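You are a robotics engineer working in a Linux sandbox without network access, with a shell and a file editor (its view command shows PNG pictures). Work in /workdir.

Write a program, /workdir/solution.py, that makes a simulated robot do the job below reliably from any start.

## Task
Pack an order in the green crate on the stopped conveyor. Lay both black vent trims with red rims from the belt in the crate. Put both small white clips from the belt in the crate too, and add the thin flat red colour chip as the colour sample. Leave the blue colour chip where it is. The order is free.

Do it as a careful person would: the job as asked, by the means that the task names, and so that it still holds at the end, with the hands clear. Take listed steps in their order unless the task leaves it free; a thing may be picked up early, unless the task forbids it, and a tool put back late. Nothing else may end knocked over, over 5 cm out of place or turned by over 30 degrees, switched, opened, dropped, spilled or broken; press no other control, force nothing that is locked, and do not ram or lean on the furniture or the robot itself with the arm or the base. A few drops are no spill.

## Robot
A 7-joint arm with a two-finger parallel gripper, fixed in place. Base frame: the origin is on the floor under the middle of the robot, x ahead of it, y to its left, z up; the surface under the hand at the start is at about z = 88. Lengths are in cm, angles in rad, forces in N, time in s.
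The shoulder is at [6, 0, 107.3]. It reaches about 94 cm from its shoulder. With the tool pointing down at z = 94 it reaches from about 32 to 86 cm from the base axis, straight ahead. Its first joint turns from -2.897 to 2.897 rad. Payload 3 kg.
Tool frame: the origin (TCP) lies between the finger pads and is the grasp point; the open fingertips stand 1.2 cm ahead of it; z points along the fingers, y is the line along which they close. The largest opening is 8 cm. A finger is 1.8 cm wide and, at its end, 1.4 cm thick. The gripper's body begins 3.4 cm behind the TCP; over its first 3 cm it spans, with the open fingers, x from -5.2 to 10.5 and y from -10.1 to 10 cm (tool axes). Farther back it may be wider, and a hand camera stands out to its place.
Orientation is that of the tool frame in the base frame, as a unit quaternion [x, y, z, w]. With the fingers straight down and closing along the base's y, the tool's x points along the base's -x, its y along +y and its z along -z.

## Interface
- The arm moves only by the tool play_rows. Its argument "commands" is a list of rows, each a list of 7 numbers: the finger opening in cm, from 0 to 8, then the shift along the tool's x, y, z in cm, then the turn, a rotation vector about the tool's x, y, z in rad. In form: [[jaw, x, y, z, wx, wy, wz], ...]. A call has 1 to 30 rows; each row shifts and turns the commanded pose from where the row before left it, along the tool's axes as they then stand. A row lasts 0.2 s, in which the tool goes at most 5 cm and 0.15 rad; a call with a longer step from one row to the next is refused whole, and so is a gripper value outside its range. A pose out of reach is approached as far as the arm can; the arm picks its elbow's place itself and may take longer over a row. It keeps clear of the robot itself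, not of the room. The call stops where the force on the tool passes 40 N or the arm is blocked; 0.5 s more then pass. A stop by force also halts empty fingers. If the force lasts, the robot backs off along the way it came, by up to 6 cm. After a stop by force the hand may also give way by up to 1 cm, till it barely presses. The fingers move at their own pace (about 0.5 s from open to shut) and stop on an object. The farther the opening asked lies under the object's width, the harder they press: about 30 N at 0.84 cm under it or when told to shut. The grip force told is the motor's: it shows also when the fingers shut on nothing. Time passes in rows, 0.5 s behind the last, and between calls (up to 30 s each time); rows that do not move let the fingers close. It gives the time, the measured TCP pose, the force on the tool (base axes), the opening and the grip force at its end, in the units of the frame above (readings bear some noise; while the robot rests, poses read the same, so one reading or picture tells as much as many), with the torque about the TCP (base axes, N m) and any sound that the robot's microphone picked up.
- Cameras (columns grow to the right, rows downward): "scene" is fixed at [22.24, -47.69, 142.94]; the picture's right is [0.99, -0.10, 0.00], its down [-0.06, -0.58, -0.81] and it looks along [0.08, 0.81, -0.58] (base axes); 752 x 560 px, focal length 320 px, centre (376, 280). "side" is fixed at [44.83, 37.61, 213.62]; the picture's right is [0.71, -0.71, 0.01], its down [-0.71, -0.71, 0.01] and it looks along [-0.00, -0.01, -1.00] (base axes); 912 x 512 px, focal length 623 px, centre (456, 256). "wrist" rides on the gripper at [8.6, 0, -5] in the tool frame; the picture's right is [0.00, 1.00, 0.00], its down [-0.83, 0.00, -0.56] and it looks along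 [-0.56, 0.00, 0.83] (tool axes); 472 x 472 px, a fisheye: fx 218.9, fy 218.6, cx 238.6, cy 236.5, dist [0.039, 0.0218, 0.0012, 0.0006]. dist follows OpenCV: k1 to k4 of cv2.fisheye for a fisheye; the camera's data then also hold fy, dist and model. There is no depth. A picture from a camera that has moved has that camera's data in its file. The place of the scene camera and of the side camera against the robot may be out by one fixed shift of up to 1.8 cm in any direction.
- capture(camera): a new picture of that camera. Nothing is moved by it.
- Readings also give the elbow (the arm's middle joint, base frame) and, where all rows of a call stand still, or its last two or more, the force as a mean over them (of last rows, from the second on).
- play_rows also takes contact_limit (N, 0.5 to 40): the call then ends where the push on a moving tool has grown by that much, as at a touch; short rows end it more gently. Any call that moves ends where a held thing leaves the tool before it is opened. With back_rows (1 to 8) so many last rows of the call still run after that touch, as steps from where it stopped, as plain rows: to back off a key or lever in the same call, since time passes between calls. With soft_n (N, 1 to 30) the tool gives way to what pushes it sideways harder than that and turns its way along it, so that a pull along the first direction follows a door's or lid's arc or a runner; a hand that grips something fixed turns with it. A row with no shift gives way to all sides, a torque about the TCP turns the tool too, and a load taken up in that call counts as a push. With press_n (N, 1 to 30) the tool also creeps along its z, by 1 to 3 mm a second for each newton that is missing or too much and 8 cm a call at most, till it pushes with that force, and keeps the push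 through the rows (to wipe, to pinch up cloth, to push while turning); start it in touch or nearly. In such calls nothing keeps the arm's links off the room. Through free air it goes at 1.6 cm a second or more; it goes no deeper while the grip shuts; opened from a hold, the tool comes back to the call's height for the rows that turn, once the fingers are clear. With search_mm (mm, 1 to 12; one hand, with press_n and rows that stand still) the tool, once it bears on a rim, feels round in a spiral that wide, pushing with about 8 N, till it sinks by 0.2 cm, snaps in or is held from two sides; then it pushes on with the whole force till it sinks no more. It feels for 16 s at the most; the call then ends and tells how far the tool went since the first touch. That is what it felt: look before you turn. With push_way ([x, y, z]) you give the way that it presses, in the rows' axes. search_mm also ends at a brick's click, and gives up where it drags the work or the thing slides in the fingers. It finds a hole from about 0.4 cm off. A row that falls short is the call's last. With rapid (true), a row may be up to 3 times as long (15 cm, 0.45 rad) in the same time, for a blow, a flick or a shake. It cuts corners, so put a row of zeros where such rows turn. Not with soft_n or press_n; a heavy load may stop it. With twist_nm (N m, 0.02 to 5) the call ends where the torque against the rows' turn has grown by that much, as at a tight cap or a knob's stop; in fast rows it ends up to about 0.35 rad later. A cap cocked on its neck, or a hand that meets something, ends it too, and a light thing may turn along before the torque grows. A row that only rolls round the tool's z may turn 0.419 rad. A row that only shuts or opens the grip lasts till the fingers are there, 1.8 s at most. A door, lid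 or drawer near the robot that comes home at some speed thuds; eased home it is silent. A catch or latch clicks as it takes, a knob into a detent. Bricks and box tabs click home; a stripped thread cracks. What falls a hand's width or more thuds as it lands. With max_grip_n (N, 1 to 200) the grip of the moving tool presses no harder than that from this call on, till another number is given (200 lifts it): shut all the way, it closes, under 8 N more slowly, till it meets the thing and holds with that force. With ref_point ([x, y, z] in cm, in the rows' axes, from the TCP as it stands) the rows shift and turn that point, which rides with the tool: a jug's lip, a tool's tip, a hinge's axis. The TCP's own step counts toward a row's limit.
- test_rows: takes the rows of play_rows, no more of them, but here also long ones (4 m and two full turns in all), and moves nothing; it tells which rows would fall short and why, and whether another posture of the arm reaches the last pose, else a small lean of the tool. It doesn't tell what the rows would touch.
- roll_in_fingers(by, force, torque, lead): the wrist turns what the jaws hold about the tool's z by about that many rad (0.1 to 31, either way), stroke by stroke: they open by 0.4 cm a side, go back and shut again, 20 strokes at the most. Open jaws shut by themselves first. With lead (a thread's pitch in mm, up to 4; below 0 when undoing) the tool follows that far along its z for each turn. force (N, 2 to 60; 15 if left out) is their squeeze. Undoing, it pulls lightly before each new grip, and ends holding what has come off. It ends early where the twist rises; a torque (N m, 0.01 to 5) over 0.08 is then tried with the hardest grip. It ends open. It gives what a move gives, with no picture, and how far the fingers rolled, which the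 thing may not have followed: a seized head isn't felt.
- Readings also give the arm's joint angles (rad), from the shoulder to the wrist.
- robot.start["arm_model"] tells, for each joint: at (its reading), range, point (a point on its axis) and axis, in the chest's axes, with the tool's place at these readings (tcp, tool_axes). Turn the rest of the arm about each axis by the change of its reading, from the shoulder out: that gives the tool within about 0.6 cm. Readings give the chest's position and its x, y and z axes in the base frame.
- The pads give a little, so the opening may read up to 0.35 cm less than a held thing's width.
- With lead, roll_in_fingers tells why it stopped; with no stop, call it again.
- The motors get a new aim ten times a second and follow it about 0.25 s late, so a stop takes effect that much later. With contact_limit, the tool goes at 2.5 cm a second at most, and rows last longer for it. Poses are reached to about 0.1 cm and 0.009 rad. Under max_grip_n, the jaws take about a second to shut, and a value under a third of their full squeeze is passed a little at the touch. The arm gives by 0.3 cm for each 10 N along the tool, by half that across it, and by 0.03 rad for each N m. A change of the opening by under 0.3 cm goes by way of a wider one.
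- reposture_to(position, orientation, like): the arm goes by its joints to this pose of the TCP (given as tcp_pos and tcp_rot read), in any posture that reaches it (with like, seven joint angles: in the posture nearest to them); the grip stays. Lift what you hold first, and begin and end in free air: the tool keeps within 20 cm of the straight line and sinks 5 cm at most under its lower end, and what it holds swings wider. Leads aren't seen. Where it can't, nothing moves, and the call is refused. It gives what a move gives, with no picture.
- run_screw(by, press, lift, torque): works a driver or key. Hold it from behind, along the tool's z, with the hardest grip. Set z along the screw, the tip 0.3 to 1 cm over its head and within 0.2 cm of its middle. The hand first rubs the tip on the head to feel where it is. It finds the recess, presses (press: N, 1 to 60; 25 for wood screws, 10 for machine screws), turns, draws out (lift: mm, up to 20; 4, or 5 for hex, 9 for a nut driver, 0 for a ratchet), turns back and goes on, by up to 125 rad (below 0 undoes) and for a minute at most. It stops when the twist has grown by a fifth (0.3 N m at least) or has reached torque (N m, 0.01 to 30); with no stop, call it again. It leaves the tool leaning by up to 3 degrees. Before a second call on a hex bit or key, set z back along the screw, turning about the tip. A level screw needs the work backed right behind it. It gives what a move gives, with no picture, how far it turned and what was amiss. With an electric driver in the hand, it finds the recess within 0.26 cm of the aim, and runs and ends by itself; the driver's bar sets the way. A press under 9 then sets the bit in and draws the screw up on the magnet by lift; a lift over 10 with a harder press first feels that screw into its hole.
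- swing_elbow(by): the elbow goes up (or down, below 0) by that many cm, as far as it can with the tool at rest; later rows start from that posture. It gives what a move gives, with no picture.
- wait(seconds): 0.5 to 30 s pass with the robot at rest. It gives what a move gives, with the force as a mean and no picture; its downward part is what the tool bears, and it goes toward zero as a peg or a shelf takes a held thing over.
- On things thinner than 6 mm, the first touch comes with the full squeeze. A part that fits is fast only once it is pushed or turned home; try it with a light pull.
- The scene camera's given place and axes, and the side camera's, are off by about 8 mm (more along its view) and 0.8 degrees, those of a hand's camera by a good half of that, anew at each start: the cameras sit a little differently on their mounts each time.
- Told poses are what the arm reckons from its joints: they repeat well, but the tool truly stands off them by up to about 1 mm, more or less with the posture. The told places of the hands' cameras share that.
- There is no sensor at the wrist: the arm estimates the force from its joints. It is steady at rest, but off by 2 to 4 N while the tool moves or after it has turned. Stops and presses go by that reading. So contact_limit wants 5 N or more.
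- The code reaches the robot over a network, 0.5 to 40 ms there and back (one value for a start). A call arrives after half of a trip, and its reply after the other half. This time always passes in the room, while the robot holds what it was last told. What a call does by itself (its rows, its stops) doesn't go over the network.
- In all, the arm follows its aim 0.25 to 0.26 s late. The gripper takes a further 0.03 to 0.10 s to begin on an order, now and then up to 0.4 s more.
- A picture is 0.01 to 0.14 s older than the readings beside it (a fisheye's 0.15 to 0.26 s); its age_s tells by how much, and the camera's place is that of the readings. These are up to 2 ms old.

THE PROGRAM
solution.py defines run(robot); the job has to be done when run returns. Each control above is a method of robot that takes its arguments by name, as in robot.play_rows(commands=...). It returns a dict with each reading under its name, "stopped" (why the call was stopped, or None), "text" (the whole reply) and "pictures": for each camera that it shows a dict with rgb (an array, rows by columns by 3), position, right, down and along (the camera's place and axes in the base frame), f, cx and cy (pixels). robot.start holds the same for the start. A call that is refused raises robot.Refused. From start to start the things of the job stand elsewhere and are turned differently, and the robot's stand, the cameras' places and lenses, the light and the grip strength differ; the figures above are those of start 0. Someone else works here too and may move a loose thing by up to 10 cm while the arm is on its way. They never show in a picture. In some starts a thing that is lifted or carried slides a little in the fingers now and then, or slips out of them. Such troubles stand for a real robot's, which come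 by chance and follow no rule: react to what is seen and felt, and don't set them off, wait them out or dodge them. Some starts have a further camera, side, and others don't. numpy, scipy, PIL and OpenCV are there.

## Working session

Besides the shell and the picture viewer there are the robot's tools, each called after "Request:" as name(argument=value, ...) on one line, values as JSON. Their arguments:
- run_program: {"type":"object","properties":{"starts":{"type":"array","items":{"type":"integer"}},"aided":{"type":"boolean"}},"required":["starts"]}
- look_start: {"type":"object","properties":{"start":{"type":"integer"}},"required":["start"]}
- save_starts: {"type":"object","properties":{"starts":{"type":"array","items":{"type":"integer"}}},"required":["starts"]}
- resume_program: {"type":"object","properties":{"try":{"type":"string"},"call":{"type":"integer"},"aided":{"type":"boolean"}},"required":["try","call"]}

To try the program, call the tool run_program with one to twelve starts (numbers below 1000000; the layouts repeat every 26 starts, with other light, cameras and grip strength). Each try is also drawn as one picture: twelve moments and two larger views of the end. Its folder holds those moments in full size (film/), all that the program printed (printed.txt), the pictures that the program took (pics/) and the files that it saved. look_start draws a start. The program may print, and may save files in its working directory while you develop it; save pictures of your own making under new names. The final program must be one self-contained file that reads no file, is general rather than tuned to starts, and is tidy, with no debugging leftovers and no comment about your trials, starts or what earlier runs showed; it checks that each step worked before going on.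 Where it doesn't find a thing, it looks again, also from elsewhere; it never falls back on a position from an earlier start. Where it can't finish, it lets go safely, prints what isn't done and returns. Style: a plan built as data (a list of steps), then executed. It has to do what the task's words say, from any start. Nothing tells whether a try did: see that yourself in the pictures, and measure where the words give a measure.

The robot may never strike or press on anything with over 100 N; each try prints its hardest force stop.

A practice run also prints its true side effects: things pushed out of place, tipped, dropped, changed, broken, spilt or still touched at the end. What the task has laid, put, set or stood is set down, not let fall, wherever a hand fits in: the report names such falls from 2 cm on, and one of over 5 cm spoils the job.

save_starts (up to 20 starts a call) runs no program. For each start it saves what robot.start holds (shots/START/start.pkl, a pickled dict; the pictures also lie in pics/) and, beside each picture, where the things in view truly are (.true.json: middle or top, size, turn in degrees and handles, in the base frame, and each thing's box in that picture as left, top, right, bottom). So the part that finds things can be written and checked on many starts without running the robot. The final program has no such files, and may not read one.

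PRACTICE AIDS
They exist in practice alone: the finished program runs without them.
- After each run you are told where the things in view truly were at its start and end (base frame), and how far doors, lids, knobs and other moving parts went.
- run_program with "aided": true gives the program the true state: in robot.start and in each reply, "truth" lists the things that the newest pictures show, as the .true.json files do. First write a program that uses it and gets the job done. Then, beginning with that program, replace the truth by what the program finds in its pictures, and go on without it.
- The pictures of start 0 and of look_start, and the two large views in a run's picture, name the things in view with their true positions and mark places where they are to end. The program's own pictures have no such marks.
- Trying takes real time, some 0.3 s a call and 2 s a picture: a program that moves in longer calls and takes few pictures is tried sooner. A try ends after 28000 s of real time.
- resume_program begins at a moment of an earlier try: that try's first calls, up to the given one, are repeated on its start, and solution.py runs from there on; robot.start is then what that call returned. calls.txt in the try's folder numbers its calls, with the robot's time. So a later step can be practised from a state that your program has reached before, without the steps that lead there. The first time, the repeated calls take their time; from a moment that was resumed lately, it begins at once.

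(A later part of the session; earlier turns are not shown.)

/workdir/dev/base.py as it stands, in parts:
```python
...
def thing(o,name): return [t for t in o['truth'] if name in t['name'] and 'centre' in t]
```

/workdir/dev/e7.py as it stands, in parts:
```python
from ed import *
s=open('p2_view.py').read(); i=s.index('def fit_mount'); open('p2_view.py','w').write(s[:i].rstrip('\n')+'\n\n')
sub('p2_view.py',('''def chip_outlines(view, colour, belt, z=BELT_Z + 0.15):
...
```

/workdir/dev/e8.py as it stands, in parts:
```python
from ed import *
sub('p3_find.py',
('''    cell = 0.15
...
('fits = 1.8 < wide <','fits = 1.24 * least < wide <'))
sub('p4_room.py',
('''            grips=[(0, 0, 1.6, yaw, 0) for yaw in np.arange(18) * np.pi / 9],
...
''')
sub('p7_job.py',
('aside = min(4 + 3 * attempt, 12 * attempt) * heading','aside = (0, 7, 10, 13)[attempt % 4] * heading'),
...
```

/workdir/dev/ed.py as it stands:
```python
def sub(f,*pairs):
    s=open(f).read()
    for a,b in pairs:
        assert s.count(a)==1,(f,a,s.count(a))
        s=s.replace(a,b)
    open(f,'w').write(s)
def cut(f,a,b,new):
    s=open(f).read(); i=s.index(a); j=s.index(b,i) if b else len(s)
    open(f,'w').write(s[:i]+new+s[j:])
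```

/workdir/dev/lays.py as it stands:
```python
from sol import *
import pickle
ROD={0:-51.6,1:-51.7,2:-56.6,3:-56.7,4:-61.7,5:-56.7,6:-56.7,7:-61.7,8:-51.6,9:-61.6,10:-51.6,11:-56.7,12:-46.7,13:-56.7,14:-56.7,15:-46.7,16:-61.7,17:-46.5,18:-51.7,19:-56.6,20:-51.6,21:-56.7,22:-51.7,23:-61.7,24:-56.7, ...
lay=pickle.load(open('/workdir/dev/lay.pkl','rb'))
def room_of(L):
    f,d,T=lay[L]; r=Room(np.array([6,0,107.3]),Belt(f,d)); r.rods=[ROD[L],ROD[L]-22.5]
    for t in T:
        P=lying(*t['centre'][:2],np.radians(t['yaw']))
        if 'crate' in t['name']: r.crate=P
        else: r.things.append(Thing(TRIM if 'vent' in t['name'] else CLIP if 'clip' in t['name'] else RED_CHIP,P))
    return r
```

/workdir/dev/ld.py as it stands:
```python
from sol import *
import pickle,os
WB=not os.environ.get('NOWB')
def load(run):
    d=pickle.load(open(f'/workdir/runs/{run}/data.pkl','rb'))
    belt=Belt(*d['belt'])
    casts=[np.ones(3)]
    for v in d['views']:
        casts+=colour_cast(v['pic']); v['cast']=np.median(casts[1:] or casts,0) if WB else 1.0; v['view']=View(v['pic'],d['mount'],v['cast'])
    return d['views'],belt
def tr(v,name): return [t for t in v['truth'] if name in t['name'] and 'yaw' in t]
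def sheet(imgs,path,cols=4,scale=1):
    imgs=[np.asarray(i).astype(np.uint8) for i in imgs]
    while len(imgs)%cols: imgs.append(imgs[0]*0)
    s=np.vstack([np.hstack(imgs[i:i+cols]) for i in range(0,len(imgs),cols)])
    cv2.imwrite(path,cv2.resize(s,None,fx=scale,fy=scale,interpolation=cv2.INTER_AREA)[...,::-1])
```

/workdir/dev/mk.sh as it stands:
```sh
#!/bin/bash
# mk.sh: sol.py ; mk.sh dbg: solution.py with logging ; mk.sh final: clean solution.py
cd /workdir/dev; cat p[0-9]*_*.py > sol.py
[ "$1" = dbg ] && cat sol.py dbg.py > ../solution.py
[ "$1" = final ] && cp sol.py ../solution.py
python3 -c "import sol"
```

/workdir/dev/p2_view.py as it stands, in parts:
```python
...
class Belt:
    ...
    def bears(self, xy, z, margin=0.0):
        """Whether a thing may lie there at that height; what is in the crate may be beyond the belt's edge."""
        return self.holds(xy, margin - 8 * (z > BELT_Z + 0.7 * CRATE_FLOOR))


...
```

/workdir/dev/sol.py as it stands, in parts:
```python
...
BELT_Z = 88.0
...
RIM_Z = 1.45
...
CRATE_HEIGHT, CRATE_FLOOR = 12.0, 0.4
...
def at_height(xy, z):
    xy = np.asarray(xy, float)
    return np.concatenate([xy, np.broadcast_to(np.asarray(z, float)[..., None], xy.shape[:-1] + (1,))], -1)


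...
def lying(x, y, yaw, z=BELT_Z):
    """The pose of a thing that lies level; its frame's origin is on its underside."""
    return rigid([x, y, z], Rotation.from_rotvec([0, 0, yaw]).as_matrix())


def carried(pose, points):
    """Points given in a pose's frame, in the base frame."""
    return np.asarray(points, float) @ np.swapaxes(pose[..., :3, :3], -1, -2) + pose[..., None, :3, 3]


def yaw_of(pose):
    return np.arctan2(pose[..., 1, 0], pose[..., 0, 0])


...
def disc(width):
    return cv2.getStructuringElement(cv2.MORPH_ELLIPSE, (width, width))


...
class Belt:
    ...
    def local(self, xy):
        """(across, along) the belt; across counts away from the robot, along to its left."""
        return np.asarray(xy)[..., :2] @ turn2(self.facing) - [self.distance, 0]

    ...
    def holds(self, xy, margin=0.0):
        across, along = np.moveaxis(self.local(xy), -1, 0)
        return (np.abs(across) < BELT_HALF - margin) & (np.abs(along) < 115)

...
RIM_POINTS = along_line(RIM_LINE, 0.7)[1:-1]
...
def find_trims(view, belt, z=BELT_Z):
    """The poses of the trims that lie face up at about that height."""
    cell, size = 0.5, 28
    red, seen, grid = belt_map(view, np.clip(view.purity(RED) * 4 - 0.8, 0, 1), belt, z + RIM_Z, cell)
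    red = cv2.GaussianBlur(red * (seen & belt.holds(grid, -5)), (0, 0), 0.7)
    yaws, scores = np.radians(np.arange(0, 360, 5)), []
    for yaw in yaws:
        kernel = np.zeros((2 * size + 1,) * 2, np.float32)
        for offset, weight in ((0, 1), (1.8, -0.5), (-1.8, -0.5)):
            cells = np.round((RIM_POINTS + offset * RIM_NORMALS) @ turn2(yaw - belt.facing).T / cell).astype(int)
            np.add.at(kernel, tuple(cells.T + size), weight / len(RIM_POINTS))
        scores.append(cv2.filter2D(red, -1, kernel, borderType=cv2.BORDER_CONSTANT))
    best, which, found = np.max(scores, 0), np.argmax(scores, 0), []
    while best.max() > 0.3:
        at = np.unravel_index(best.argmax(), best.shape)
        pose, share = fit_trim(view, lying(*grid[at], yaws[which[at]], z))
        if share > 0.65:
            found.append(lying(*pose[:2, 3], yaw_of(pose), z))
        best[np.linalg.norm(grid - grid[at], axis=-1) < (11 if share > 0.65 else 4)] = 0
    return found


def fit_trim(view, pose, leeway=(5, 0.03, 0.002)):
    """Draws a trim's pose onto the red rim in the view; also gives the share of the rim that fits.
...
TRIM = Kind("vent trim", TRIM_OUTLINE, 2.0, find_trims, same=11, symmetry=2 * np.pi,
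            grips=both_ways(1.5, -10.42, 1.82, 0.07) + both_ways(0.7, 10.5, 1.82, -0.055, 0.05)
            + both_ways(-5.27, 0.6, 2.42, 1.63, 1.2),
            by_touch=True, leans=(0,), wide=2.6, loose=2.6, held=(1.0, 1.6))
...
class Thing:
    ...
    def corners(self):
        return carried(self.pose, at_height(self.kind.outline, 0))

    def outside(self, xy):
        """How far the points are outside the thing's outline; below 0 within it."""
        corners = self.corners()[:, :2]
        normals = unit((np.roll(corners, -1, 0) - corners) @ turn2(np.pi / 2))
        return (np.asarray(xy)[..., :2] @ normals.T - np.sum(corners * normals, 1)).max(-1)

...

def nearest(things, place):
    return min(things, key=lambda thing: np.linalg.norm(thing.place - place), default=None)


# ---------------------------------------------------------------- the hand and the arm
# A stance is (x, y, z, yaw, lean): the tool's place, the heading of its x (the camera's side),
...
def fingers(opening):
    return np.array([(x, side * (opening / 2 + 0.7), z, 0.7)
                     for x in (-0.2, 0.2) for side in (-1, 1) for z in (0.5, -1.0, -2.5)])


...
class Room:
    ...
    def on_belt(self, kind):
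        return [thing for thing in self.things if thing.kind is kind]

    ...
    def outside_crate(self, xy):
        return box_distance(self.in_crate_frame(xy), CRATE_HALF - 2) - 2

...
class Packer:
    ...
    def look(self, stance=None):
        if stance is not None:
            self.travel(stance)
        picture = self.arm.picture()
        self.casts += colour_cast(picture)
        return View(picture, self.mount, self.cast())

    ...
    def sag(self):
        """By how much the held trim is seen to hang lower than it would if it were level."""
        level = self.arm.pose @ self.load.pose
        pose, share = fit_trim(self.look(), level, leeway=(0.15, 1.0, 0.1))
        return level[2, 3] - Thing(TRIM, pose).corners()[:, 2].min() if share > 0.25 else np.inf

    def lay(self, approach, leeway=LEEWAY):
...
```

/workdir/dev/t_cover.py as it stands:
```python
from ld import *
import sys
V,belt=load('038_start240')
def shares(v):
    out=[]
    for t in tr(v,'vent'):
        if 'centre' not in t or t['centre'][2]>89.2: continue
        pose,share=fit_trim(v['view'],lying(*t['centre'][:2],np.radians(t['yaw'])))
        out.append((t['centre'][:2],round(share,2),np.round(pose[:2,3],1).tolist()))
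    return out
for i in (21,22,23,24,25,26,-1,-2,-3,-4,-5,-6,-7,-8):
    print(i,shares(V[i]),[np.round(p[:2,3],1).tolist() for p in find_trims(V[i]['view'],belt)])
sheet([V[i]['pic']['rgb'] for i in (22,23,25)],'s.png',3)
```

```bash
cd /workdir/dev; mkdir -p bak6; cp p*_*.py bak6/; cp bak5/p5_plan.py bak5/p7_job.py .; python3 - <<'E'
from ed import *
sub('p4_room.py',('''def nearest(things, place):
    return min(things, key=lambda thing: np.linalg.norm(thing.place - place), default=None)


''',''))
sub('p7_job.py',
('''        """By how much the held trim is seen to hang lower than it would if it were level."""
        level = self.arm.pose @ self.load.pose
        pose, share = fit_trim(self.look(), level, leeway=(0.15, 1.0, 0.1))
        return level[2, 3] - Thing(TRIM, pose).corners()[:, 2].min() if share > 0.25 else np.inf
''','''        """By how much the held trim is seen to hang lower than it would if it were square to the fingers."""
        square = Thing(TRIM, self.arm.pose @ self.load.pose)
        pose, share = fit_trim(self.look(), square.pose, leeway=(0.15, 1.0, 0.1))
        return (square.corners() - Thing(TRIM, pose).corners())[:, 2].max() if share > 0.25 else np.inf
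'''))
sub('p3_find.py',
('''    """The poses of the trims that lie face up at about that height."""
''','''    """The poses of the trims that lie face up at about that height; a red chip may hide a part of the rim."""
'''),
('''    red = cv2.GaussianBlur(red * (seen & belt.holds(grid, -5)), (0, 0), 0.7)
''','''    red = cv2.GaussianBlur(red * (seen & belt.holds(grid, -5)), (0, 0), 0.7)
    patches = grid[cv2.morphologyEx(red, cv2.MORPH_OPEN, disc(9)) > 0.5]
'''),
('''        if share > 0.65:
            found.append(lying(*pose[:2, 3], yaw_of(pose), z))
        best[np.linalg.norm(grid - grid[at], axis=-1) < (11 if share > 0.65 else 4)] = 0
''','''        rim = carried(pose, at_height(RIM_POINTS, RIM_Z))[:, None, :2]
        hidden = (np.linalg.norm(rim - patches, axis=-1) < 1.4).any(1).mean()
        fits = share > 0.65 * max(1 - hidden, 0.7)
        found += [lying(*pose[:2, 3], yaw_of(pose), z)] * int(fits)
        best[np.linalg.norm(grid - grid[at], axis=-1) < (11 if fits else 4)] = 0
'''))
E
./mk.sh; diff sol.py final_034.py | grep -c '^[<>]'; python3 t_cover.py 2>&1 | cut -c1-170; cat t_reg.py | head -60; nproc
```

```text
40
21 [([40.8, 22.8], np.float64(0.65), [40.9, 23.1]), ([36.4, -12.6], np.float64(0.87), [36.5, -12.2])] [[36.5, -12.2]]
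22 [([40.8, 22.8], np.float64(0.98), [40.8, 23.0]), ([36.4, -12.6], np.float64(0.64), [36.4, -12.4])] [[40.8, 23.0], [36.4, -12.3]]
23 [([40.8, 22.8], 0.0, [40.8, 22.8]), ([36.4, -12.6], np.float64(0.62), [36.6, -12.4])] [[36.6, -12.4]]
24 [([40.8, 22.8], 0.0, [40.8, 22.8]), ([36.4, -12.6], 0.0, [36.4, -12.6])] []
25 [([40.8, 22.8], np.float64(0.69), [41.1, 23.0]), ([36.4, -12.6], np.float64(0.64), [36.6, -12.4])] [[36.6, -12.4]]
26 [([40.8, 22.8], 0.0, [40.8, 22.8]), ([36.4, -12.6], np.float64(0.62), [36.5, -12.3])] [[36.5, -12.4]]
-1 [([36.4, -12.6], 0.0, [36.4, -12.6])] [[43.7, -62.9]]
-2 [([36.4, -12.6], 0.0, [36.4, -12.6])] [[51.1, -51.5]]
-3 [([36.4, -12.6], np.float64(0.62), [36.4, -12.4])] [[36.4, -12.4]]
-4 [([36.4, -12.6], np.float64(0.62), [36.6, -12.4])] [[36.6, -12.4]]
-5 [([36.4, -12.6], np.float64(0.65), [36.4, -12.4])] [[51.1, -51.6], [36.4, -12.4]]
-6 [([36.4, -12.6], np.float64(0.62), [36.5, -12.5])] [[36.5, -12.5], [51.3, -52.1]]
-7 [([36.4, -12.6], 0.0, [36.4, -12.6])] []
-8 [([36.4, -12.6], 0.0, [36.4, -12.6])] []
# offline regression of the survey: t_reg.py [aug]
from ld import *
from lays import room_of
import glob,sys,re
from multiprocessing import Pool
np.set_printoptions(precision=2,suppress=True,linewidth=200)
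AUG=len(sys.argv)>1
cv2.setNumThreads(1)
def one(run):
    V,belt=load(run); L=int(run.split('start')[1])%26; T=room_of(L)
    first=[]
    for v in V:
        if v['step'] not in ('survey','calibrate','take_stock','find_conveyor'): break
        first.append(v)
    if AUG:
        r=np.random.default_rng(L+len(V)+int(sys.argv[1])); g=np.exp(r.normal(0,.045,3))*np.exp(r.normal(0,.2)); s=r.uniform(0,.7); n=r.uniform(0,3); casts=[]
        for v in first:
            im=cv2.GaussianBlur(v['pic']['rgb'].astype(np.float32),(0,0),s+.01)*g+r.normal(0,n,v['pic']['rgb'].shape); v['pic']=dict(v['pic'],rgb=np.clip(im,0,255).astype(np.uint8))
            casts+=colour_cast(v['pic']); v['cast']=np.median(casts or [np.ones(3)],0) if WB else 1.
    p=Packer.__new__(Packer); p.room=Room(T.shoulder,Belt(belt.facing,belt.distance)); out=[]; err={}
    mk=lambda steps:[View(v['pic'],np.zeros(6),v['cast']) for v in first if v['step'] in steps]
    p.views=mk(('survey',))[:5]; p.mount=np.zeros(6); p.casts=sum([colour_cast(v['pic']) for v in first[:5]],[])
    try: p.interpret((RED_CHIP,BLUE_CHIP))
    except Trouble as t: out.append('SURVEY '+str(t))
    mount,mis=fit_mount(p.views+mk(('calibrate',)),p.room.belt)
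    if mis>1.5: out.append('CAL'); mount=np.zeros(6)
    p.views+=mk(('take_stock',))
    p.mount=mount; p.casts=sum([colour_cast(v['pic']) for v in first],[])
    try: p.interpret(KINDS)
    except Trouble as t: return run,out+['STOCK '+str(t)],err
    R=p.room; err['crate']=np.linalg.norm(R.crate[:2,3]-T.crate[:2,3])
    for k in (TRIM,CLIP,RED_CHIP):
        if len(R.on_belt(k))!=len(T.on_belt(k)): out.append(f'{k.name} {len(R.on_belt(k))}')
        else: err[k.name]=max(np.linalg.norm(nearest(R.on_belt(k),t.place).place-t.place) for t in T.on_belt(k))
    if not R.rods or min(abs(r-T.rods[0]) for r in R.rods)>.7 or any(min(abs(r-q) for q in T.rods)>2 for r in R.rods): out.append(f'rods {np.array(R.rods)} {T.rods}')
    if not AUG:
        S=[fit_crate([v['view']],belt)[1] for v in V if v['step']=='look_at_crate'][:3]
        if S and min(S)<3: out.append(f'sides {S}')
    out+=[f'{k} {e:.1f}' for k,e in err.items() if e>1.1]
    if AUG and out: out.append(f'g{g} s{s:.1f} n{n:.1f}')
    return run,out,err
if __name__=='__main__':
    runs={}
    for d in sorted(glob.glob('/workdir/runs/*start*/data.pkl')):
        run=d.split('/')[-2]
        if int(run[:3])>=18 and not 19<=int(run[:3])<=28: runs[run.split('start')[1]]=run
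    E={}
    with Pool(2) as P:
        for run,out,err in P.imap(one,list(runs.values())):
            if out: print(run,out,flush=True)
            for k,e in err.items(): E.setdefault(k,[]).append(e)
    print(len(runs),{k:np.percentile(e,[50,90,100]).round(2).tolist() for k,e in E.items()})
2
```

```bash
cd /workdir/dev; python3 - <<'E'
from ed import *
sub('p3_find.py',('''        found += [lying(*pose[:2, 3], yaw_of(pose), z)] * int(fits)
''','''        if fits:
            found.append(lying(*pose[:2, 3], yaw_of(pose), z))
'''))
E
./mk.sh dbg; echo '_SCEN = lambda r: [("chip", 0, 500 + int(r.integers(0, 99))), ("trim", int(r.integers(0, 2)), -float(r.integers(2, 10)))]' >> ../solution.py; awk 'length>120' sol.py
```

```text
(no output)
```

Request:
run_program(starts=[240,260,263,265,267,271,273,276], aided=true)

```text
start 240: the program ran to its end; ended at 501 s after 207 calls; force stops 0; side effects: none; picture: runs/039_start240/film.png
truly, at the start (base frame, cm): white trim clip middle [41.2, 2.7, 89.1], turned 78.0 degrees; green crate middle [43.4, -58.2, 94.0], turned -124.0 degrees; white trim clip middle [41.3, 35.1, 89.1], turned 28.0 degrees; red colour chip middle [34.8, 7.1, 88.1], turned 21.0 degrees; red-rimmed vent trim middle [40.8, 22.8, 89.0], turned -93.0 degrees; good crate top [43.4, -58.2, 88.4], turned -124.0 degrees; red-rimmed vent trim middle [34.0, -13.7, 89.0], turned -109.0 degrees
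truly, at the end (base frame, cm): white trim clip middle [40.2, -49.7, 89.5], turned -30.0 degrees; green crate middle [43.7, -58.0, 94.0], turned -124.0 degrees; white trim clip middle [36.7, -54.7, 89.5], turned -61.0 degrees; red colour chip middle [53.4, -56.3, 88.6], turned 56.0 degrees; red-rimmed vent trim middle [43.4, -62.3, 91.5], turned 146.0 degrees; good crate top [43.7, -58.0, 88.4], turned -124.0 degrees; red-rimmed vent trim middle [43.9, -62.4, 89.6], turned -35.0 degrees
truly, parts that move: conveyor speed dial turns from 0 (shut) to 270 (open) degrees: 135 at the start, 135 to 135 on the way, 135 at the end
[('chip', 0, 569), ('trim', 0, -2.0)]
put both clips in the crate: the fingers missed the white clip
add the red chip: test drop
lay both vent trims in the crate: test drop
The order is packed.
real 903 cpu 89

start 260: the program ran to its end; ended at 562 s after 244 calls; force stops 0; side effects: none; picture: runs/039_start260/film.png
truly, at the start (base frame, cm): white trim clip middle [18.2, 50.6, 89.1], turned 109.0 degrees; green crate middle [67.0, 22.8, 94.0], turned -41.0 degrees; white trim clip middle [-0.2, 69.2, 89.1], turned -31.0 degrees; red colour chip middle [39.1, 73.9, 88.1], turned -30.0 degrees; red-rimmed vent trim middle [19.2, 79.9, 89.0], turned -25.0 degrees; good crate top [67.0, 22.8, 88.4], turned -41.0 degrees; red-rimmed vent trim middle [45.8, 54.0, 89.0], turned -55.0 degrees
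truly, at the end (base frame, cm): white trim clip middle [59.3, 31.9, 89.5], turned -95.0 degrees; green crate middle [67.2, 22.7, 94.0], turned -41.0 degrees; white trim clip middle [56.6, 28.6, 89.5], turned 73.0 degrees; red colour chip middle [68.5, 31.5, 88.5], turned -41.0 degrees; red-rimmed vent trim middle [71.0, 21.5, 91.5], turned -139.0 degrees; good crate top [67.2, 22.7, 88.4], turned -41.0 degrees; red-rimmed vent trim middle [71.9, 22.2, 89.5], turned -132.0 degrees
truly, parts that move: conveyor speed dial turns from 0 (shut) to 270 (open) degrees: 135 at the start, 135 to 135 on the way, 135 at the end; conveyor ramp dial turns from 0 (shut) to 270 (open) degrees: 100 at the start, 100 to 100 on the way, 100 at the end; conveyor direction switch turns from -20 (shut) to 20 (open) degrees: -20 at the start, -20 to -20 on the way, -20 at the end; conveyor run switch turns from -20 (shut) to 20 (open) degrees: 20 at the start, 20 to 20 on the way, 20 at the end; conveyor power switch turns from -12 (shut) to 12 (open) degrees: -12 at the start, -12 to -12 on the way, -12 at the end
[('chip', 0, 585), ('trim', 1, -7.0)]
add the red chip: test drop
lay both vent trims in the crate: test drop
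lay both vent trims in the crate: the vent trim cannot be reached
lay both vent trims in the crate: the vent trim cannot be reached
lay both vent trims in the crate: the vent trim cannot be reached
lay both vent trims in the crate: the vent trim cannot be reached
lay both vent trims in the crate: the vent trim cannot be reached
make up what is missing: no vent trim is seen on the belt
make up what is missing: no vent trim is seen on the belt
make up what is missing: the arm was stopped (stopped in row 15: the force on the tool changed by as much as was asked)
The order is packed.
real 985 cpu 137

start 263: the program ran to its end; ended at 425 s after 167 calls; force stops 0; side effects: none; picture: runs/039_start263/film.png
truly, at the start (base frame, cm): white trim clip middle [60.2, 25.3, 89.1], turned -148.0 degrees; green crate middle [68.2, -14.3, 94.0], turned 180.0 degrees; white trim clip middle [53.0, 57.6, 89.1], turned -90.0 degrees; red colour chip middle [80.6, 43.8, 88.1], turned -37.0 degrees; red-rimmed vent trim middle [59.4, 42.9, 89.0], turned 104.0 degrees; good crate top [68.2, -14.3, 88.4], turned 180.0 degrees; red-rimmed vent trim middle [64.0, 12.4, 89.0], turned -90.0 degrees
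truly, at the end (base frame, cm): white trim clip middle [68.2, -21.5, 89.5], turned -63.0 degrees; green crate middle [68.2, -14.3, 94.0], turned 180.0 degrees; white trim clip middle [62.2, -21.3, 89.5], turned 6.0 degrees; red colour chip middle [59.0, -9.0, 91.8], turned 179.0 degrees; red-rimmed vent trim middle [72.1, -11.3, 89.4], turned 89.0 degrees; good crate top [68.2, -14.3, 88.4], turned 180.0 degrees; red-rimmed vent trim middle [64.4, -10.6, 91.4], turned 89.0 degrees
truly, parts that move: conveyor ramp dial turns from 0 (shut) to 270 (open) degrees: 100 at the start, 100 to 100 on the way, 100 at the end; conveyor speed dial turns from 0 (shut) to 270 (open) degrees: 135 at the start, 135 to 135 on the way, 135 at the end; conveyor run switch turns from -20 (shut) to 20 (open) degrees: 20 at the start, 20 to 20 on the way, 20 at the end; conveyor power switch turns from -12 (shut) to 12 (open) degrees: -12 at the start, -12 to -12 on the way, -12 at the end
[('chip', 0, 589), ('trim', 0, -3.0)]
add the red chip: test drop
add the red chip: the fingers missed the red chip
add the red chip: the fingers missed the red chip
add the red chip: the fallen red chip is not seen
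add the red chip: the fallen red chip is not seen
add the red chip: the fallen red chip is not seen
lay both vent trims in the crate: test drop
The order is packed.
real 761 cpu 83

start 265: the program ran to its end; ended at 459 s after 201 calls; force stops 0; side effects: none; picture: runs/039_start265/film.png
truly, at the start (base frame, cm): white trim clip middle [49.8, 34.0, 89.1], turned 92.0 degrees; green crate middle [52.2, -17.5, 94.0], turned -85.0 degrees; white trim clip middle [43.0, 63.2, 89.1], turned -90.0 degrees; red colour chip middle [42.9, 33.4, 88.1], turned 91.0 degrees; red-rimmed vent trim middle [55.8, 48.8, 89.0], turned -93.0 degrees; good crate top [52.2, -17.5, 88.4], turned -85.0 degrees; red-rimmed vent trim middle [46.4, 18.5, 89.0], turned 94.0 degrees
truly, at the end (base frame, cm): white trim clip middle [44.1, -10.9, 89.5], turned -65.0 degrees; green crate middle [52.2, -17.5, 94.0], turned -85.0 degrees; white trim clip middle [52.9, -5.6, 89.5], turned 23.0 degrees; red colour chip middle [49.1, -25.8, 92.2], turned -98.0 degrees; red-rimmed vent trim middle [55.3, -20.9, 89.4], turned -175.0 degrees; good crate top [52.2, -17.5, 88.4], turned -85.0 degrees; red-rimmed vent trim middle [55.7, -20.8, 91.4], turned -175.0 degrees
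truly, parts that move: conveyor speed dial turns from 0 (shut) to 270 (open) degrees: 135 at the start, 135 to 135 on the way, 135 at the end; conveyor ramp dial turns from 0 (shut) to 270 (open) degrees: 100 at the start, 100 to 100 on the way, 100 at the end; conveyor power switch turns from -12 (shut) to 12 (open) degrees: -12 at the start, -12 to -12 on the way, -12 at the end; conveyor run switch turns from -20 (shut) to 20 (open) degrees: 20 at the start, 20 to 20 on the way, 20 at the end; conveyor direction switch turns from -20 (shut) to 20 (open) degrees: -20 at the start, -20 to -20 on the way, -20 at the end
[('chip', 0, 594), ('trim', 0, -4.0)]
add the red chip: test drop
add the red chip: the fingers missed the red chip
add the red chip: the fingers missed the red chip
add the red chip: the fingers missed the red chip
add the red chip: the fingers missed the red chip
add the red chip: the fingers missed the red chip
lay both vent trims in the crate: test drop
The order is packed.
real 758 cpu 80

start 267: the program ran to its end; ended at 546 s after 261 calls; force stops 1, the hardest at 40 N; side effects: clip on the floor; picture: runs/039_start267/film.png
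truly, at the start (base frame, cm): white trim clip middle [31.0, 41.0, 89.1], turned 138.0 degrees; green crate middle [77.5, 7.2, 94.0], turned 69.0 degrees; white trim clip middle [24.7, 73.7, 89.1], turned -30.0 degrees; red colour chip middle [38.3, 48.6, 88.1], turned 129.0 degrees; red-rimmed vent trim middle [27.8, 58.3, 89.0], turned -48.0 degrees; good crate top [77.5, 7.2, 88.4], turned 69.0 degrees; red-rimmed vent trim middle [48.2, 35.2, 89.0], turned -45.0 degrees
truly, at the end (base frame, cm): white trim clip middle [80.7, 18.8, 89.5], turned -45.0 degrees; green crate middle [77.5, 7.2, 94.0], turned 69.0 degrees; white trim clip middle [57.6, 58.1, 1.1], turned -101.0 degrees; red colour chip middle [69.0, 5.3, 88.6], turned -111.0 degrees; red-rimmed vent trim middle [79.8, 3.3, 91.5], turned -24.0 degrees; good crate top [77.5, 7.2, 88.4], turned 69.0 degrees; red-rimmed vent trim middle [78.7, 2.4, 89.6], turned 158.0 degrees
truly, parts that move: conveyor speed dial turns from 0 (shut) to 270 (open) degrees: 135 at the start, 135 to 135 on the way, 135 at the end; conveyor ramp dial turns from 0 (shut) to 270 (open) degrees: 100 at the start, 100 to 100 on the way, 100 at the end; conveyor power switch turns from -12 (shut) to 12 (open) degrees: -12 at the start, -12 to -12 on the way, -12 at the end
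[('chip', 0, 530), ('trim', 1, -9.0)]
put both clips in the crate: the arm was stopped (stopped in row 14: the held thing left the tool)
put both clips in the crate: the fallen white clip is not seen
put both clips in the crate: the fallen white clip is not seen
put both clips in the crate: the fallen white clip is not seen
put both clips in the crate: the fallen white clip is not seen
put both clips in the crate: the fallen white clip is not seen
add the red chip: test drop
lay both vent trims in the crate: test drop
make up what is missing: no white clip is seen on the belt
make up what is missing: no white clip is seen on the belt
make up what is missing: no white clip is seen on the belt
make up what is missing: no white clip is seen on the belt
make up what is missing: no white clip is seen on the belt
make up what is missing: no white clip is seen on the belt
Could not make up what is missing.
Not done: 1 of 2 white clip(s) not seen laid in the crate
real 982 cpu 140

start 271: the program ran to its end; ended at 445 s after 182 calls; force stops 0; side effects: none; picture: runs/039_start271/film.png
truly, at the start (base frame, cm): white trim clip middle [28.1, 50.8, 89.1], turned -13.0 degrees; green crate middle [71.4, 23.3, 94.0], turned -123.0 degrees; white trim clip middle [5.4, 67.5, 89.1], turned -59.0 degrees; red colour chip middle [34.9, 57.3, 88.1], turned 114.0 degrees; red-rimmed vent trim middle [28.1, 77.8, 89.0], turned 127.0 degrees; good crate top [71.4, 23.3, 88.4], turned -123.0 degrees; red-rimmed vent trim middle [54.0, 49.7, 89.0], turned 143.0 degrees
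truly, at the end (base frame, cm): white trim clip middle [75.9, 16.0, 89.5], turned 77.0 degrees; green crate middle [71.6, 23.3, 94.0], turned -123.0 degrees; white trim clip middle [78.9, 20.8, 89.5], turned 35.0 degrees; red colour chip middle [71.2, 31.8, 88.6], turned -123.0 degrees; red-rimmed vent trim middle [67.1, 21.7, 91.5], turned -34.0 degrees; good crate top [71.6, 23.3, 88.4], turned -123.0 degrees; red-rimmed vent trim middle [71.2, 27.9, 89.7], turned 145.0 degrees
truly, parts that move: conveyor speed dial turns from 0 (shut) to 270 (open) degrees: 135 at the start, 135 to 135 on the way, 135 at the end; conveyor ramp dial turns from 0 (shut) to 270 (open) degrees: 100 at the start, 100 to 100 on the way, 100 at the end
[('chip', 0, 530), ('trim', 1, -8.0)]
put both clips in the crate: the fingers missed the white clip
add the red chip: test drop
add the red chip: the fingers missed the red chip
lay both vent trims in the crate: test drop
The order is packed.
real 760 cpu 74

start 273: the program ran to its end; ended at 398 s after 162 calls; force stops 0; side effects: none; picture: runs/039_start273/film.png
truly, at the start (base frame, cm): white trim clip middle [37.2, 34.1, 89.1], turned 120.0 degrees; green crate middle [68.6, 18.5, 94.0], turned -19.0 degrees; white trim clip middle [17.3, 55.7, 89.1], turned 84.0 degrees; red colour chip middle [35.0, 57.6, 88.1], turned 25.0 degrees; red-rimmed vent trim middle [25.1, 71.1, 89.0], turned 138.0 degrees; good crate top [68.6, 18.5, 88.4], turned -19.0 degrees; red-rimmed vent trim middle [47.2, 47.0, 89.0], turned -45.0 degrees
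truly, at the end (base frame, cm): white trim clip middle [56.7, 20.9, 89.5], turned -128.0 degrees; green crate middle [68.6, 18.5, 94.0], turned -19.0 degrees; white trim clip middle [58.7, 24.5, 89.5], turned -156.0 degrees; red colour chip middle [68.2, 25.1, 88.5], turned -19.0 degrees; red-rimmed vent trim middle [73.0, 19.9, 91.5], turned 74.0 degrees; good crate top [68.6, 18.5, 88.4], turned -19.0 degrees; red-rimmed vent trim middle [73.0, 20.0, 89.6], turned 71.0 degrees
truly, parts that move: conveyor speed dial turns from 0 (shut) to 270 (open) degrees: 135 at the start, 135 to 135 on the way, 135 at the end; conveyor ramp dial turns from 0 (shut) to 270 (open) degrees: 100 at the start, 100 to 100 on the way, 100 at the end
[('chip', 0, 542), ('trim', 0, -9.0)]
add the red chip: test drop
add the red chip: the fingers missed the red chip
lay both vent trims in the crate: test drop
The order is packed.
real 689 cpu 74

start 276: the program ran to its end; ended at 498 s after 208 calls; force stops 1, the hardest at 40 N; side effects: none; picture: runs/039_start276/film.png
truly, at the start (base frame, cm): white trim clip middle [51.3, 32.1, 89.1], turned -19.0 degrees; green crate middle [53.8, -25.0, 94.0], turned -90.0 degrees; white trim clip middle [43.0, 58.3, 89.1], turned -90.0 degrees; red colour chip middle [60.8, 28.5, 88.1], turned -154.0 degrees; red-rimmed vent trim middle [55.9, 43.9, 89.0], turned -93.0 degrees; good crate top [53.8, -25.0, 88.4], turned -90.0 degrees; red-rimmed vent trim middle [54.0, 13.1, 89.0], turned -90.0 degrees
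truly, at the end (base frame, cm): white trim clip middle [55.5, -12.7, 89.5], turned 138.0 degrees; green crate middle [53.8, -25.0, 94.0], turned -90.0 degrees; white trim clip middle [45.9, -17.4, 89.5], turned 112.0 degrees; red colour chip middle [56.0, -28.4, 92.2], turned -84.0 degrees; red-rimmed vent trim middle [56.4, -28.6, 89.4], turned 179.0 degrees; good crate top [53.8, -25.0, 88.4], turned -90.0 degrees; red-rimmed vent trim middle [56.0, -28.6, 91.4], turned 178.0 degrees
truly, parts that move: conveyor power switch turns from -12 (shut) to 12 (open) degrees: -12 at the start, -12 to -12 on the way, -12 at the end; conveyor ramp dial turns from 0 (shut) to 270 (open) degrees: 100 at the start, 100 to 100 on the way, 100 at the end; conveyor speed dial turns from 0 (shut) to 270 (open) degrees: 135 at the start, 135 to 135 on the way, 135 at the end
[('chip', 0, 555), ('trim', 0, -7.0)]
add the red chip: the arm was stopped (stopped in row 9: the held thing left the tool)
add the red chip: the fingers missed the red chip
add the red chip: the red chip cannot be reached
add the red chip: the red chip cannot be reached
add the red chip: the red chip cannot be reached
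add the red chip: the red chip cannot be reached
add the red chip: the red chip cannot be reached
add the red chip: the red chip cannot be reached
add the red chip: the red chip cannot be reached
add the red chip: the red chip cannot be reached
Could not add the red chip.
lay both vent trims in the crate: the arm was stopped (stopped in row 5: the force on the tool changed by as much as was asked)
lay both vent trims in the crate: test drop
The order is packed.
real 843 cpu 111
```

```bash
cd /workdir/dev; mkdir -p bak7; cp p*_*.py bak7/; cat > t_roll.py <<'E'
import glob,re,ast,numpy as np
from lays import room_of
from sol import *
for f in sorted(glob.glob('/workdir/runs/*/log.txt')):
    run=f.split('/')[-2]
    L=open(f).read().splitlines(); kind=None; pos=None; drop=False
    for i,l in enumerate(L):
        if l.startswith('>> take'): kind='clip' if 'clip' in l else 'o'
        m=re.match(r'\d+ play_ .*? t\d+ (\[.*?\]) F',l)
        if m: pos=ast.literal_eval(m.group(1))
        if l.startswith('>> note_loss') and kind=='clip':
            forced=any('DROP' in x for x in L[i-6:i])
            R=room_of(int(run.split('start')[1])%26)
            s=''
            for l2 in L[i:i+14]:
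                if 'capture' in l2 and '[(' in l2:
                    T=ast.literal_eval(l2[l2.index('[('):]); c=[t[1] for t in T if t[0]=='clip']
                    s=str(sorted([(round(float(np.linalg.norm(np.subtract(x,pos)[:2])),1),round(float(R.belt.local(x)[0]),1),x[2]) for x in c])); break
            if not s:
                for l2 in L[i:i+14]:
                    if 'things' in l2:
                        T=ast.literal_eval(l2[l2.index('['):]); s='seen '+str(sorted([(round(float(np.linalg.norm(np.subtract(t[1:3],pos[:2]))),1),round(float(R.belt.local(t[1:3])[0]),1)) for t in T if t[0]=='white'])); break
            print(run,'F' if forced else 'N','z%.0f'%pos[2],'across %.0f'%R.belt.local(pos)[0],'trim %.0f'%min(t.outside(np.array(pos)) for t in R.on_belt(TRIM)),'crate %.0f'%R.outside_crate(pos),s)
E
python3 t_roll.py
```

```text
015_start79 N z106 across -8 trim -3 crate 50 [(6.9, -10.1, 89.2), (67.9, 10.8, 89.5)]
018_start181 N z106 across -10 trim -2 crate 56 [(8.1, -15.0, 89.1), (75.0, 11.6, 89.5)]
029_start165 F z106 across 6 trim 31 crate -13 [(0.3, 6.2, 89.5), (6.1, 7.9, 89.5)]
029_start182 F z106 across -2 trim 28 crate -15 [(8.4, -10.5, 89.1), (9.9, -4.9, 89.5)]
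030_start201 N z106 across -13 trim 6 crate 25 [(6.6, -13.3, 89.1), (37.3, -8.1, 89.5)]
032_start208 F z106 across -8 trim 8 crate 3 [(0.2, -8.3, 89.1), (58.1, -16.9, 89.1)]
032_start208 F z106 across -7 trim 9 crate 2 [(0.2, -7.0, 89.1), (15.2, -1.0, 89.5)]
032_start209 F z106 across -0 trim 16 crate 2 [(0.9, 0.5, 89.1), (70.1, -12.8, 89.1)]
032_start209 F z106 across -3 trim 7 crate 11 [(5.1, 0.0, 88.7), (32.2, 14.2, 89.5)]
032_start210 F z106 across -10 trim 8 crate 2 [(0.3, -10.0, 89.1), (48.5, -12.6, 89.1)]
032_start210 F z106 across -8 trim -3 crate 19 [(5.3, -2.8, 89.5), (30.7, -4.4, 89.5)]
032_start211 F z106 across -1 trim 0 crate 4 [(21.9, -13.4, 88.7), (54.4, -12.8, 89.1)]
032_start213 N z99 across -6 trim 7 crate 32 [(2.0, -4.8, 89.1), (29.8, -13.0, 89.1)]
032_start213 F z106 across -9 trim 6 crate 2 [(5.5, -14.4, 88.7), (59.1, -13.0, 89.1)]
032_start213 N z106 across -14 trim 7 crate 1 [(3.9, -15.3, 88.7), (60.6, -13.0, 89.1)]
032_start213 N z102 across -15 trim 4 crate 4 [(3.6, -14.3, 89.1), (57.4, -13.0, 89.1)]
032_start213 N z103 across -13 trim 11 crate 61 [(1.8, -11.3, 89.1), (97.8, -0.3, 89.5)]
032_start213 F z106 across -4 trim 31 crate -15 [(1.1, -2.4, 89.5), (13.2, -0.3, 89.5)]
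032_start214 F z106 across 4 trim 1 crate 10 [(0.2, 4.5, 89.1), (59.2, 0.5, 89.1)]
032_start214 F z106 across 5 trim 7 crate 33 [(0.9, 3.9, 89.1), (43.2, 14.2, 89.5)]
032_start214 N z106 across 3 trim 7 crate 33 [(12.1, -4.8, 89.4), (44.4, 14.2, 89.5)]
032_start214 N z97 across -5 trim 6 crate 43 [(4.1, -3.8, 88.8), (56.0, 14.2, 89.5)]
032_start214 N z98 across -4 trim 9 crate 40 [(3.0, -1.4, 89.1), (52.6, 14.2, 89.5)]
032_start215 F z106 across -7 trim 16 crate 2 [(0.0, -6.5, 89.1), (69.9, 8.8, 89.1)]
032_start215 F z106 across 3 trim -4 crate 18 [(0.5, 2.1, 90.0), (34.3, 11.1, 89.5)]
033_start209 N z106 across -2 trim 9 crate 9 [(10.9, 7.8, 88.7), (62.6, -12.8, 89.1)]
033_start209 F z106 across -3 trim 8 crate 10 [(0.7, -3.1, 89.1), (33.2, 11.5, 89.1)]
033_start210 F z106 across -10 trim 8 crate 2 [(9.0, -14.9, 88.7), (48.8, -12.6, 89.1)]
033_start210 F z106 across -15 trim 5 crate 10 [(0.7, -15.0, 88.7), (15.8, -9.9, 89.5)]
033_start211 F z106 across -1 trim 1 crate 3 [(0.7, -0.8, 89.1), (55.1, -12.8, 89.1)]
033_start211 F z106 across -3 trim -5 crate 9 [(22.7, 5.0, 89.5), (49.9, -33.1, 0.7)]
033_start214 F z106 across 4 trim 1 crate 9 [(0.8, 4.9, 89.1), (60.1, 0.5, 89.1)]
033_start214 F z106 across 8 trim 7 crate 30 [(0.1, 8.0, 89.1), (37.2, 11.5, 89.5)]
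033_start218 F z106 across -10 trim 5 crate 12 [(3.2, -8.6, 88.7), (29.8, -15.7, 89.1)]
033_start218 F z106 across -7 trim -3 crate 20 [(0.1, -7.2, 89.1), (20.9, 2.2, 89.1)]
033_start220 F z106 across -1 trim 7 crate 15 [(0.5, -1.0, 89.1), (68.7, -7.7, 89.1)]
033_start220 F z106 across -4 trim 3 crate 40 [(0.7, -3.0, 89.1), (39.3, -2.4, 89.5)]
033_start222 F z106 across -5 trim 11 crate 3 [(10.2, 3.4, 89.1), (61.9, -3.1, 89.1)]
033_start222 F z106 across -0 trim 0 crate 8 [(1.6, -0.2, 88.7), (24.0, 0.5, 89.5)]
038_start238 N z106 across -12 trim 16 crate 39 [(0.2, -12.4, 89.1), (28.5, -5.2, 89.1)]
038_start245 N z106 across -5 trim -0 crate 16 [(7.9, -10.9, 88.7), (38.6, 6.0, 89.5)]
039_start267 N z106 across 6 trim 5 crate 38 [(17.4, 21.1, 1.1), (52.8, 9.6, 89.5)]
```

```bash
cd /workdir/dev; python3 - <<'E'
from ed import *
sub('p2_view.py',("margin - 8 * (z > BELT_Z + 0.7 * CRATE_FLOOR))","margin - 8 * (z >= BELT_Z + CRATE_FLOOR))"))
E
./mk.sh final; cp sol.py final_040.py; cp p*_*.py bak7/; awk 'length>120' ../solution.py; python3 -m pyflakes ../solution.py 2>&1 | head; diff final_034.py ../solution.py; timeout 570 python3 t_reg.py 2>&1 | tail
```

```text
python3.13: No module named pyflakes
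220a221,224
>     def bears(self, xy, z, margin=0.0):
>         """Whether a thing may lie there at that height; what is in the crate may be beyond the belt's edge."""
>         return self.holds(xy, margin - 8 * (z >= BELT_Z + CRATE_FLOOR))
> 
245c249
<     grid = belt.world(np.arange(-28, 28, cell)[:, None], belt.local(view.place)[1] + np.arange(-reach, reach, cell))
---
>     grid = belt.world(np.arange(-30, 30, cell)[:, None], belt.local(view.place)[1] + np.arange(-reach, reach, cell))
258c262,263
<         if belt.holds(middle) and filled > 0.85 and np.all(np.abs(half - CHIP_HALF) < [0.6, 1.3]):
---
>         enough = 0.72 if z > BELT_Z + 1 else 0.85       # on a trim, the patch may run into the rim
>         if belt.bears(middle, z) and filled > enough and np.all(np.abs(half - CHIP_HALF) < [0.6, 1.3]):
327,328c332,333
<     seen &= belt.holds(grid, -1)
<     if not seen.any():
---
>     on_belt = seen & belt.holds(grid, -1)
>     if not on_belt.any():
330c335,336
<     ground, shaded = np.median(rgb[seen][::7].max(-1)), abs(z - BELT_Z - CRATE_FLOOR) < 0.1
---
>     seen &= belt.bears(grid, z, -1)
>     ground, shaded = np.median(rgb[on_belt][::7].max(-1)), abs(z - BELT_Z - CRATE_FLOOR) < 0.1
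333c339
<     rise = (light - around) / 75 * belt.holds(grid, 0.7)
---
>     rise = (light - around) / 75 * belt.bears(grid, z, 0.7)
349c355
<     """The poses of the trims that lie face up at about that height."""
---
>     """The poses of the trims that lie face up at about that height; a red chip may hide a part of the rim."""
352a359
>     patches = grid[cv2.morphologyEx(red, cv2.MORPH_OPEN, disc(9)) > 0.5]
364c371,374
<         if share > 0.65:
---
>         rim = carried(pose, at_height(RIM_POINTS, RIM_Z))[:, None, :2]
>         hidden = (np.linalg.norm(rim - patches, axis=-1) < 1.4).any(1).mean()
>         fits = share > 0.65 * max(1 - hidden, 0.7)
>         if fits:
366c376
<         best[np.linalg.norm(grid - grid[at], axis=-1) < (11 if share > 0.65 else 4)] = 0
---
>         best[np.linalg.norm(grid - grid[at], axis=-1) < (11 if fits else 4)] = 0
740,741c750
<             levels = {BELT_Z, BELT_Z + CRATE_FLOOR} | {other.top for other in self.everything()
<                                                        if other.kind is TRIM and other.outside(thing.place) < 6}
---
>             levels = {BELT_Z, BELT_Z + CRATE_FLOOR} | {other.top for other in self.everything() if other.kind is TRIM}
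1502,1505c1511,1514
<         """By how much the held trim is seen to hang lower than it would if it were level."""
<         level = self.arm.pose @ self.load.pose
<         pose, share = fit_trim(self.look(), level, leeway=(0.15, 1.0, 0.1))
<         return level[2, 3] - Thing(TRIM, pose).corners()[:, 2].min() if share > 0.25 else np.inf
---
>         """By how much the held trim is seen to hang lower than it would if it were square to the fingers."""
>         square = Thing(TRIM, self.arm.pose @ self.load.pose)
>         pose, share = fit_trim(self.look(), square.pose, leeway=(0.15, 1.0, 0.1))
>         return (square.corners() - Thing(TRIM, pose).corners())[:, 2].max() if share > 0.25 else np.inf
```

```bash
cd /workdir/dev; pkill -f t_reg.py; nohup python3 t_reg.py > reg2.txt 2>&1 & sleep 1; cmp /workdir/solution.py /workdir/dev/final_040.py
```

```text
(no output)
```

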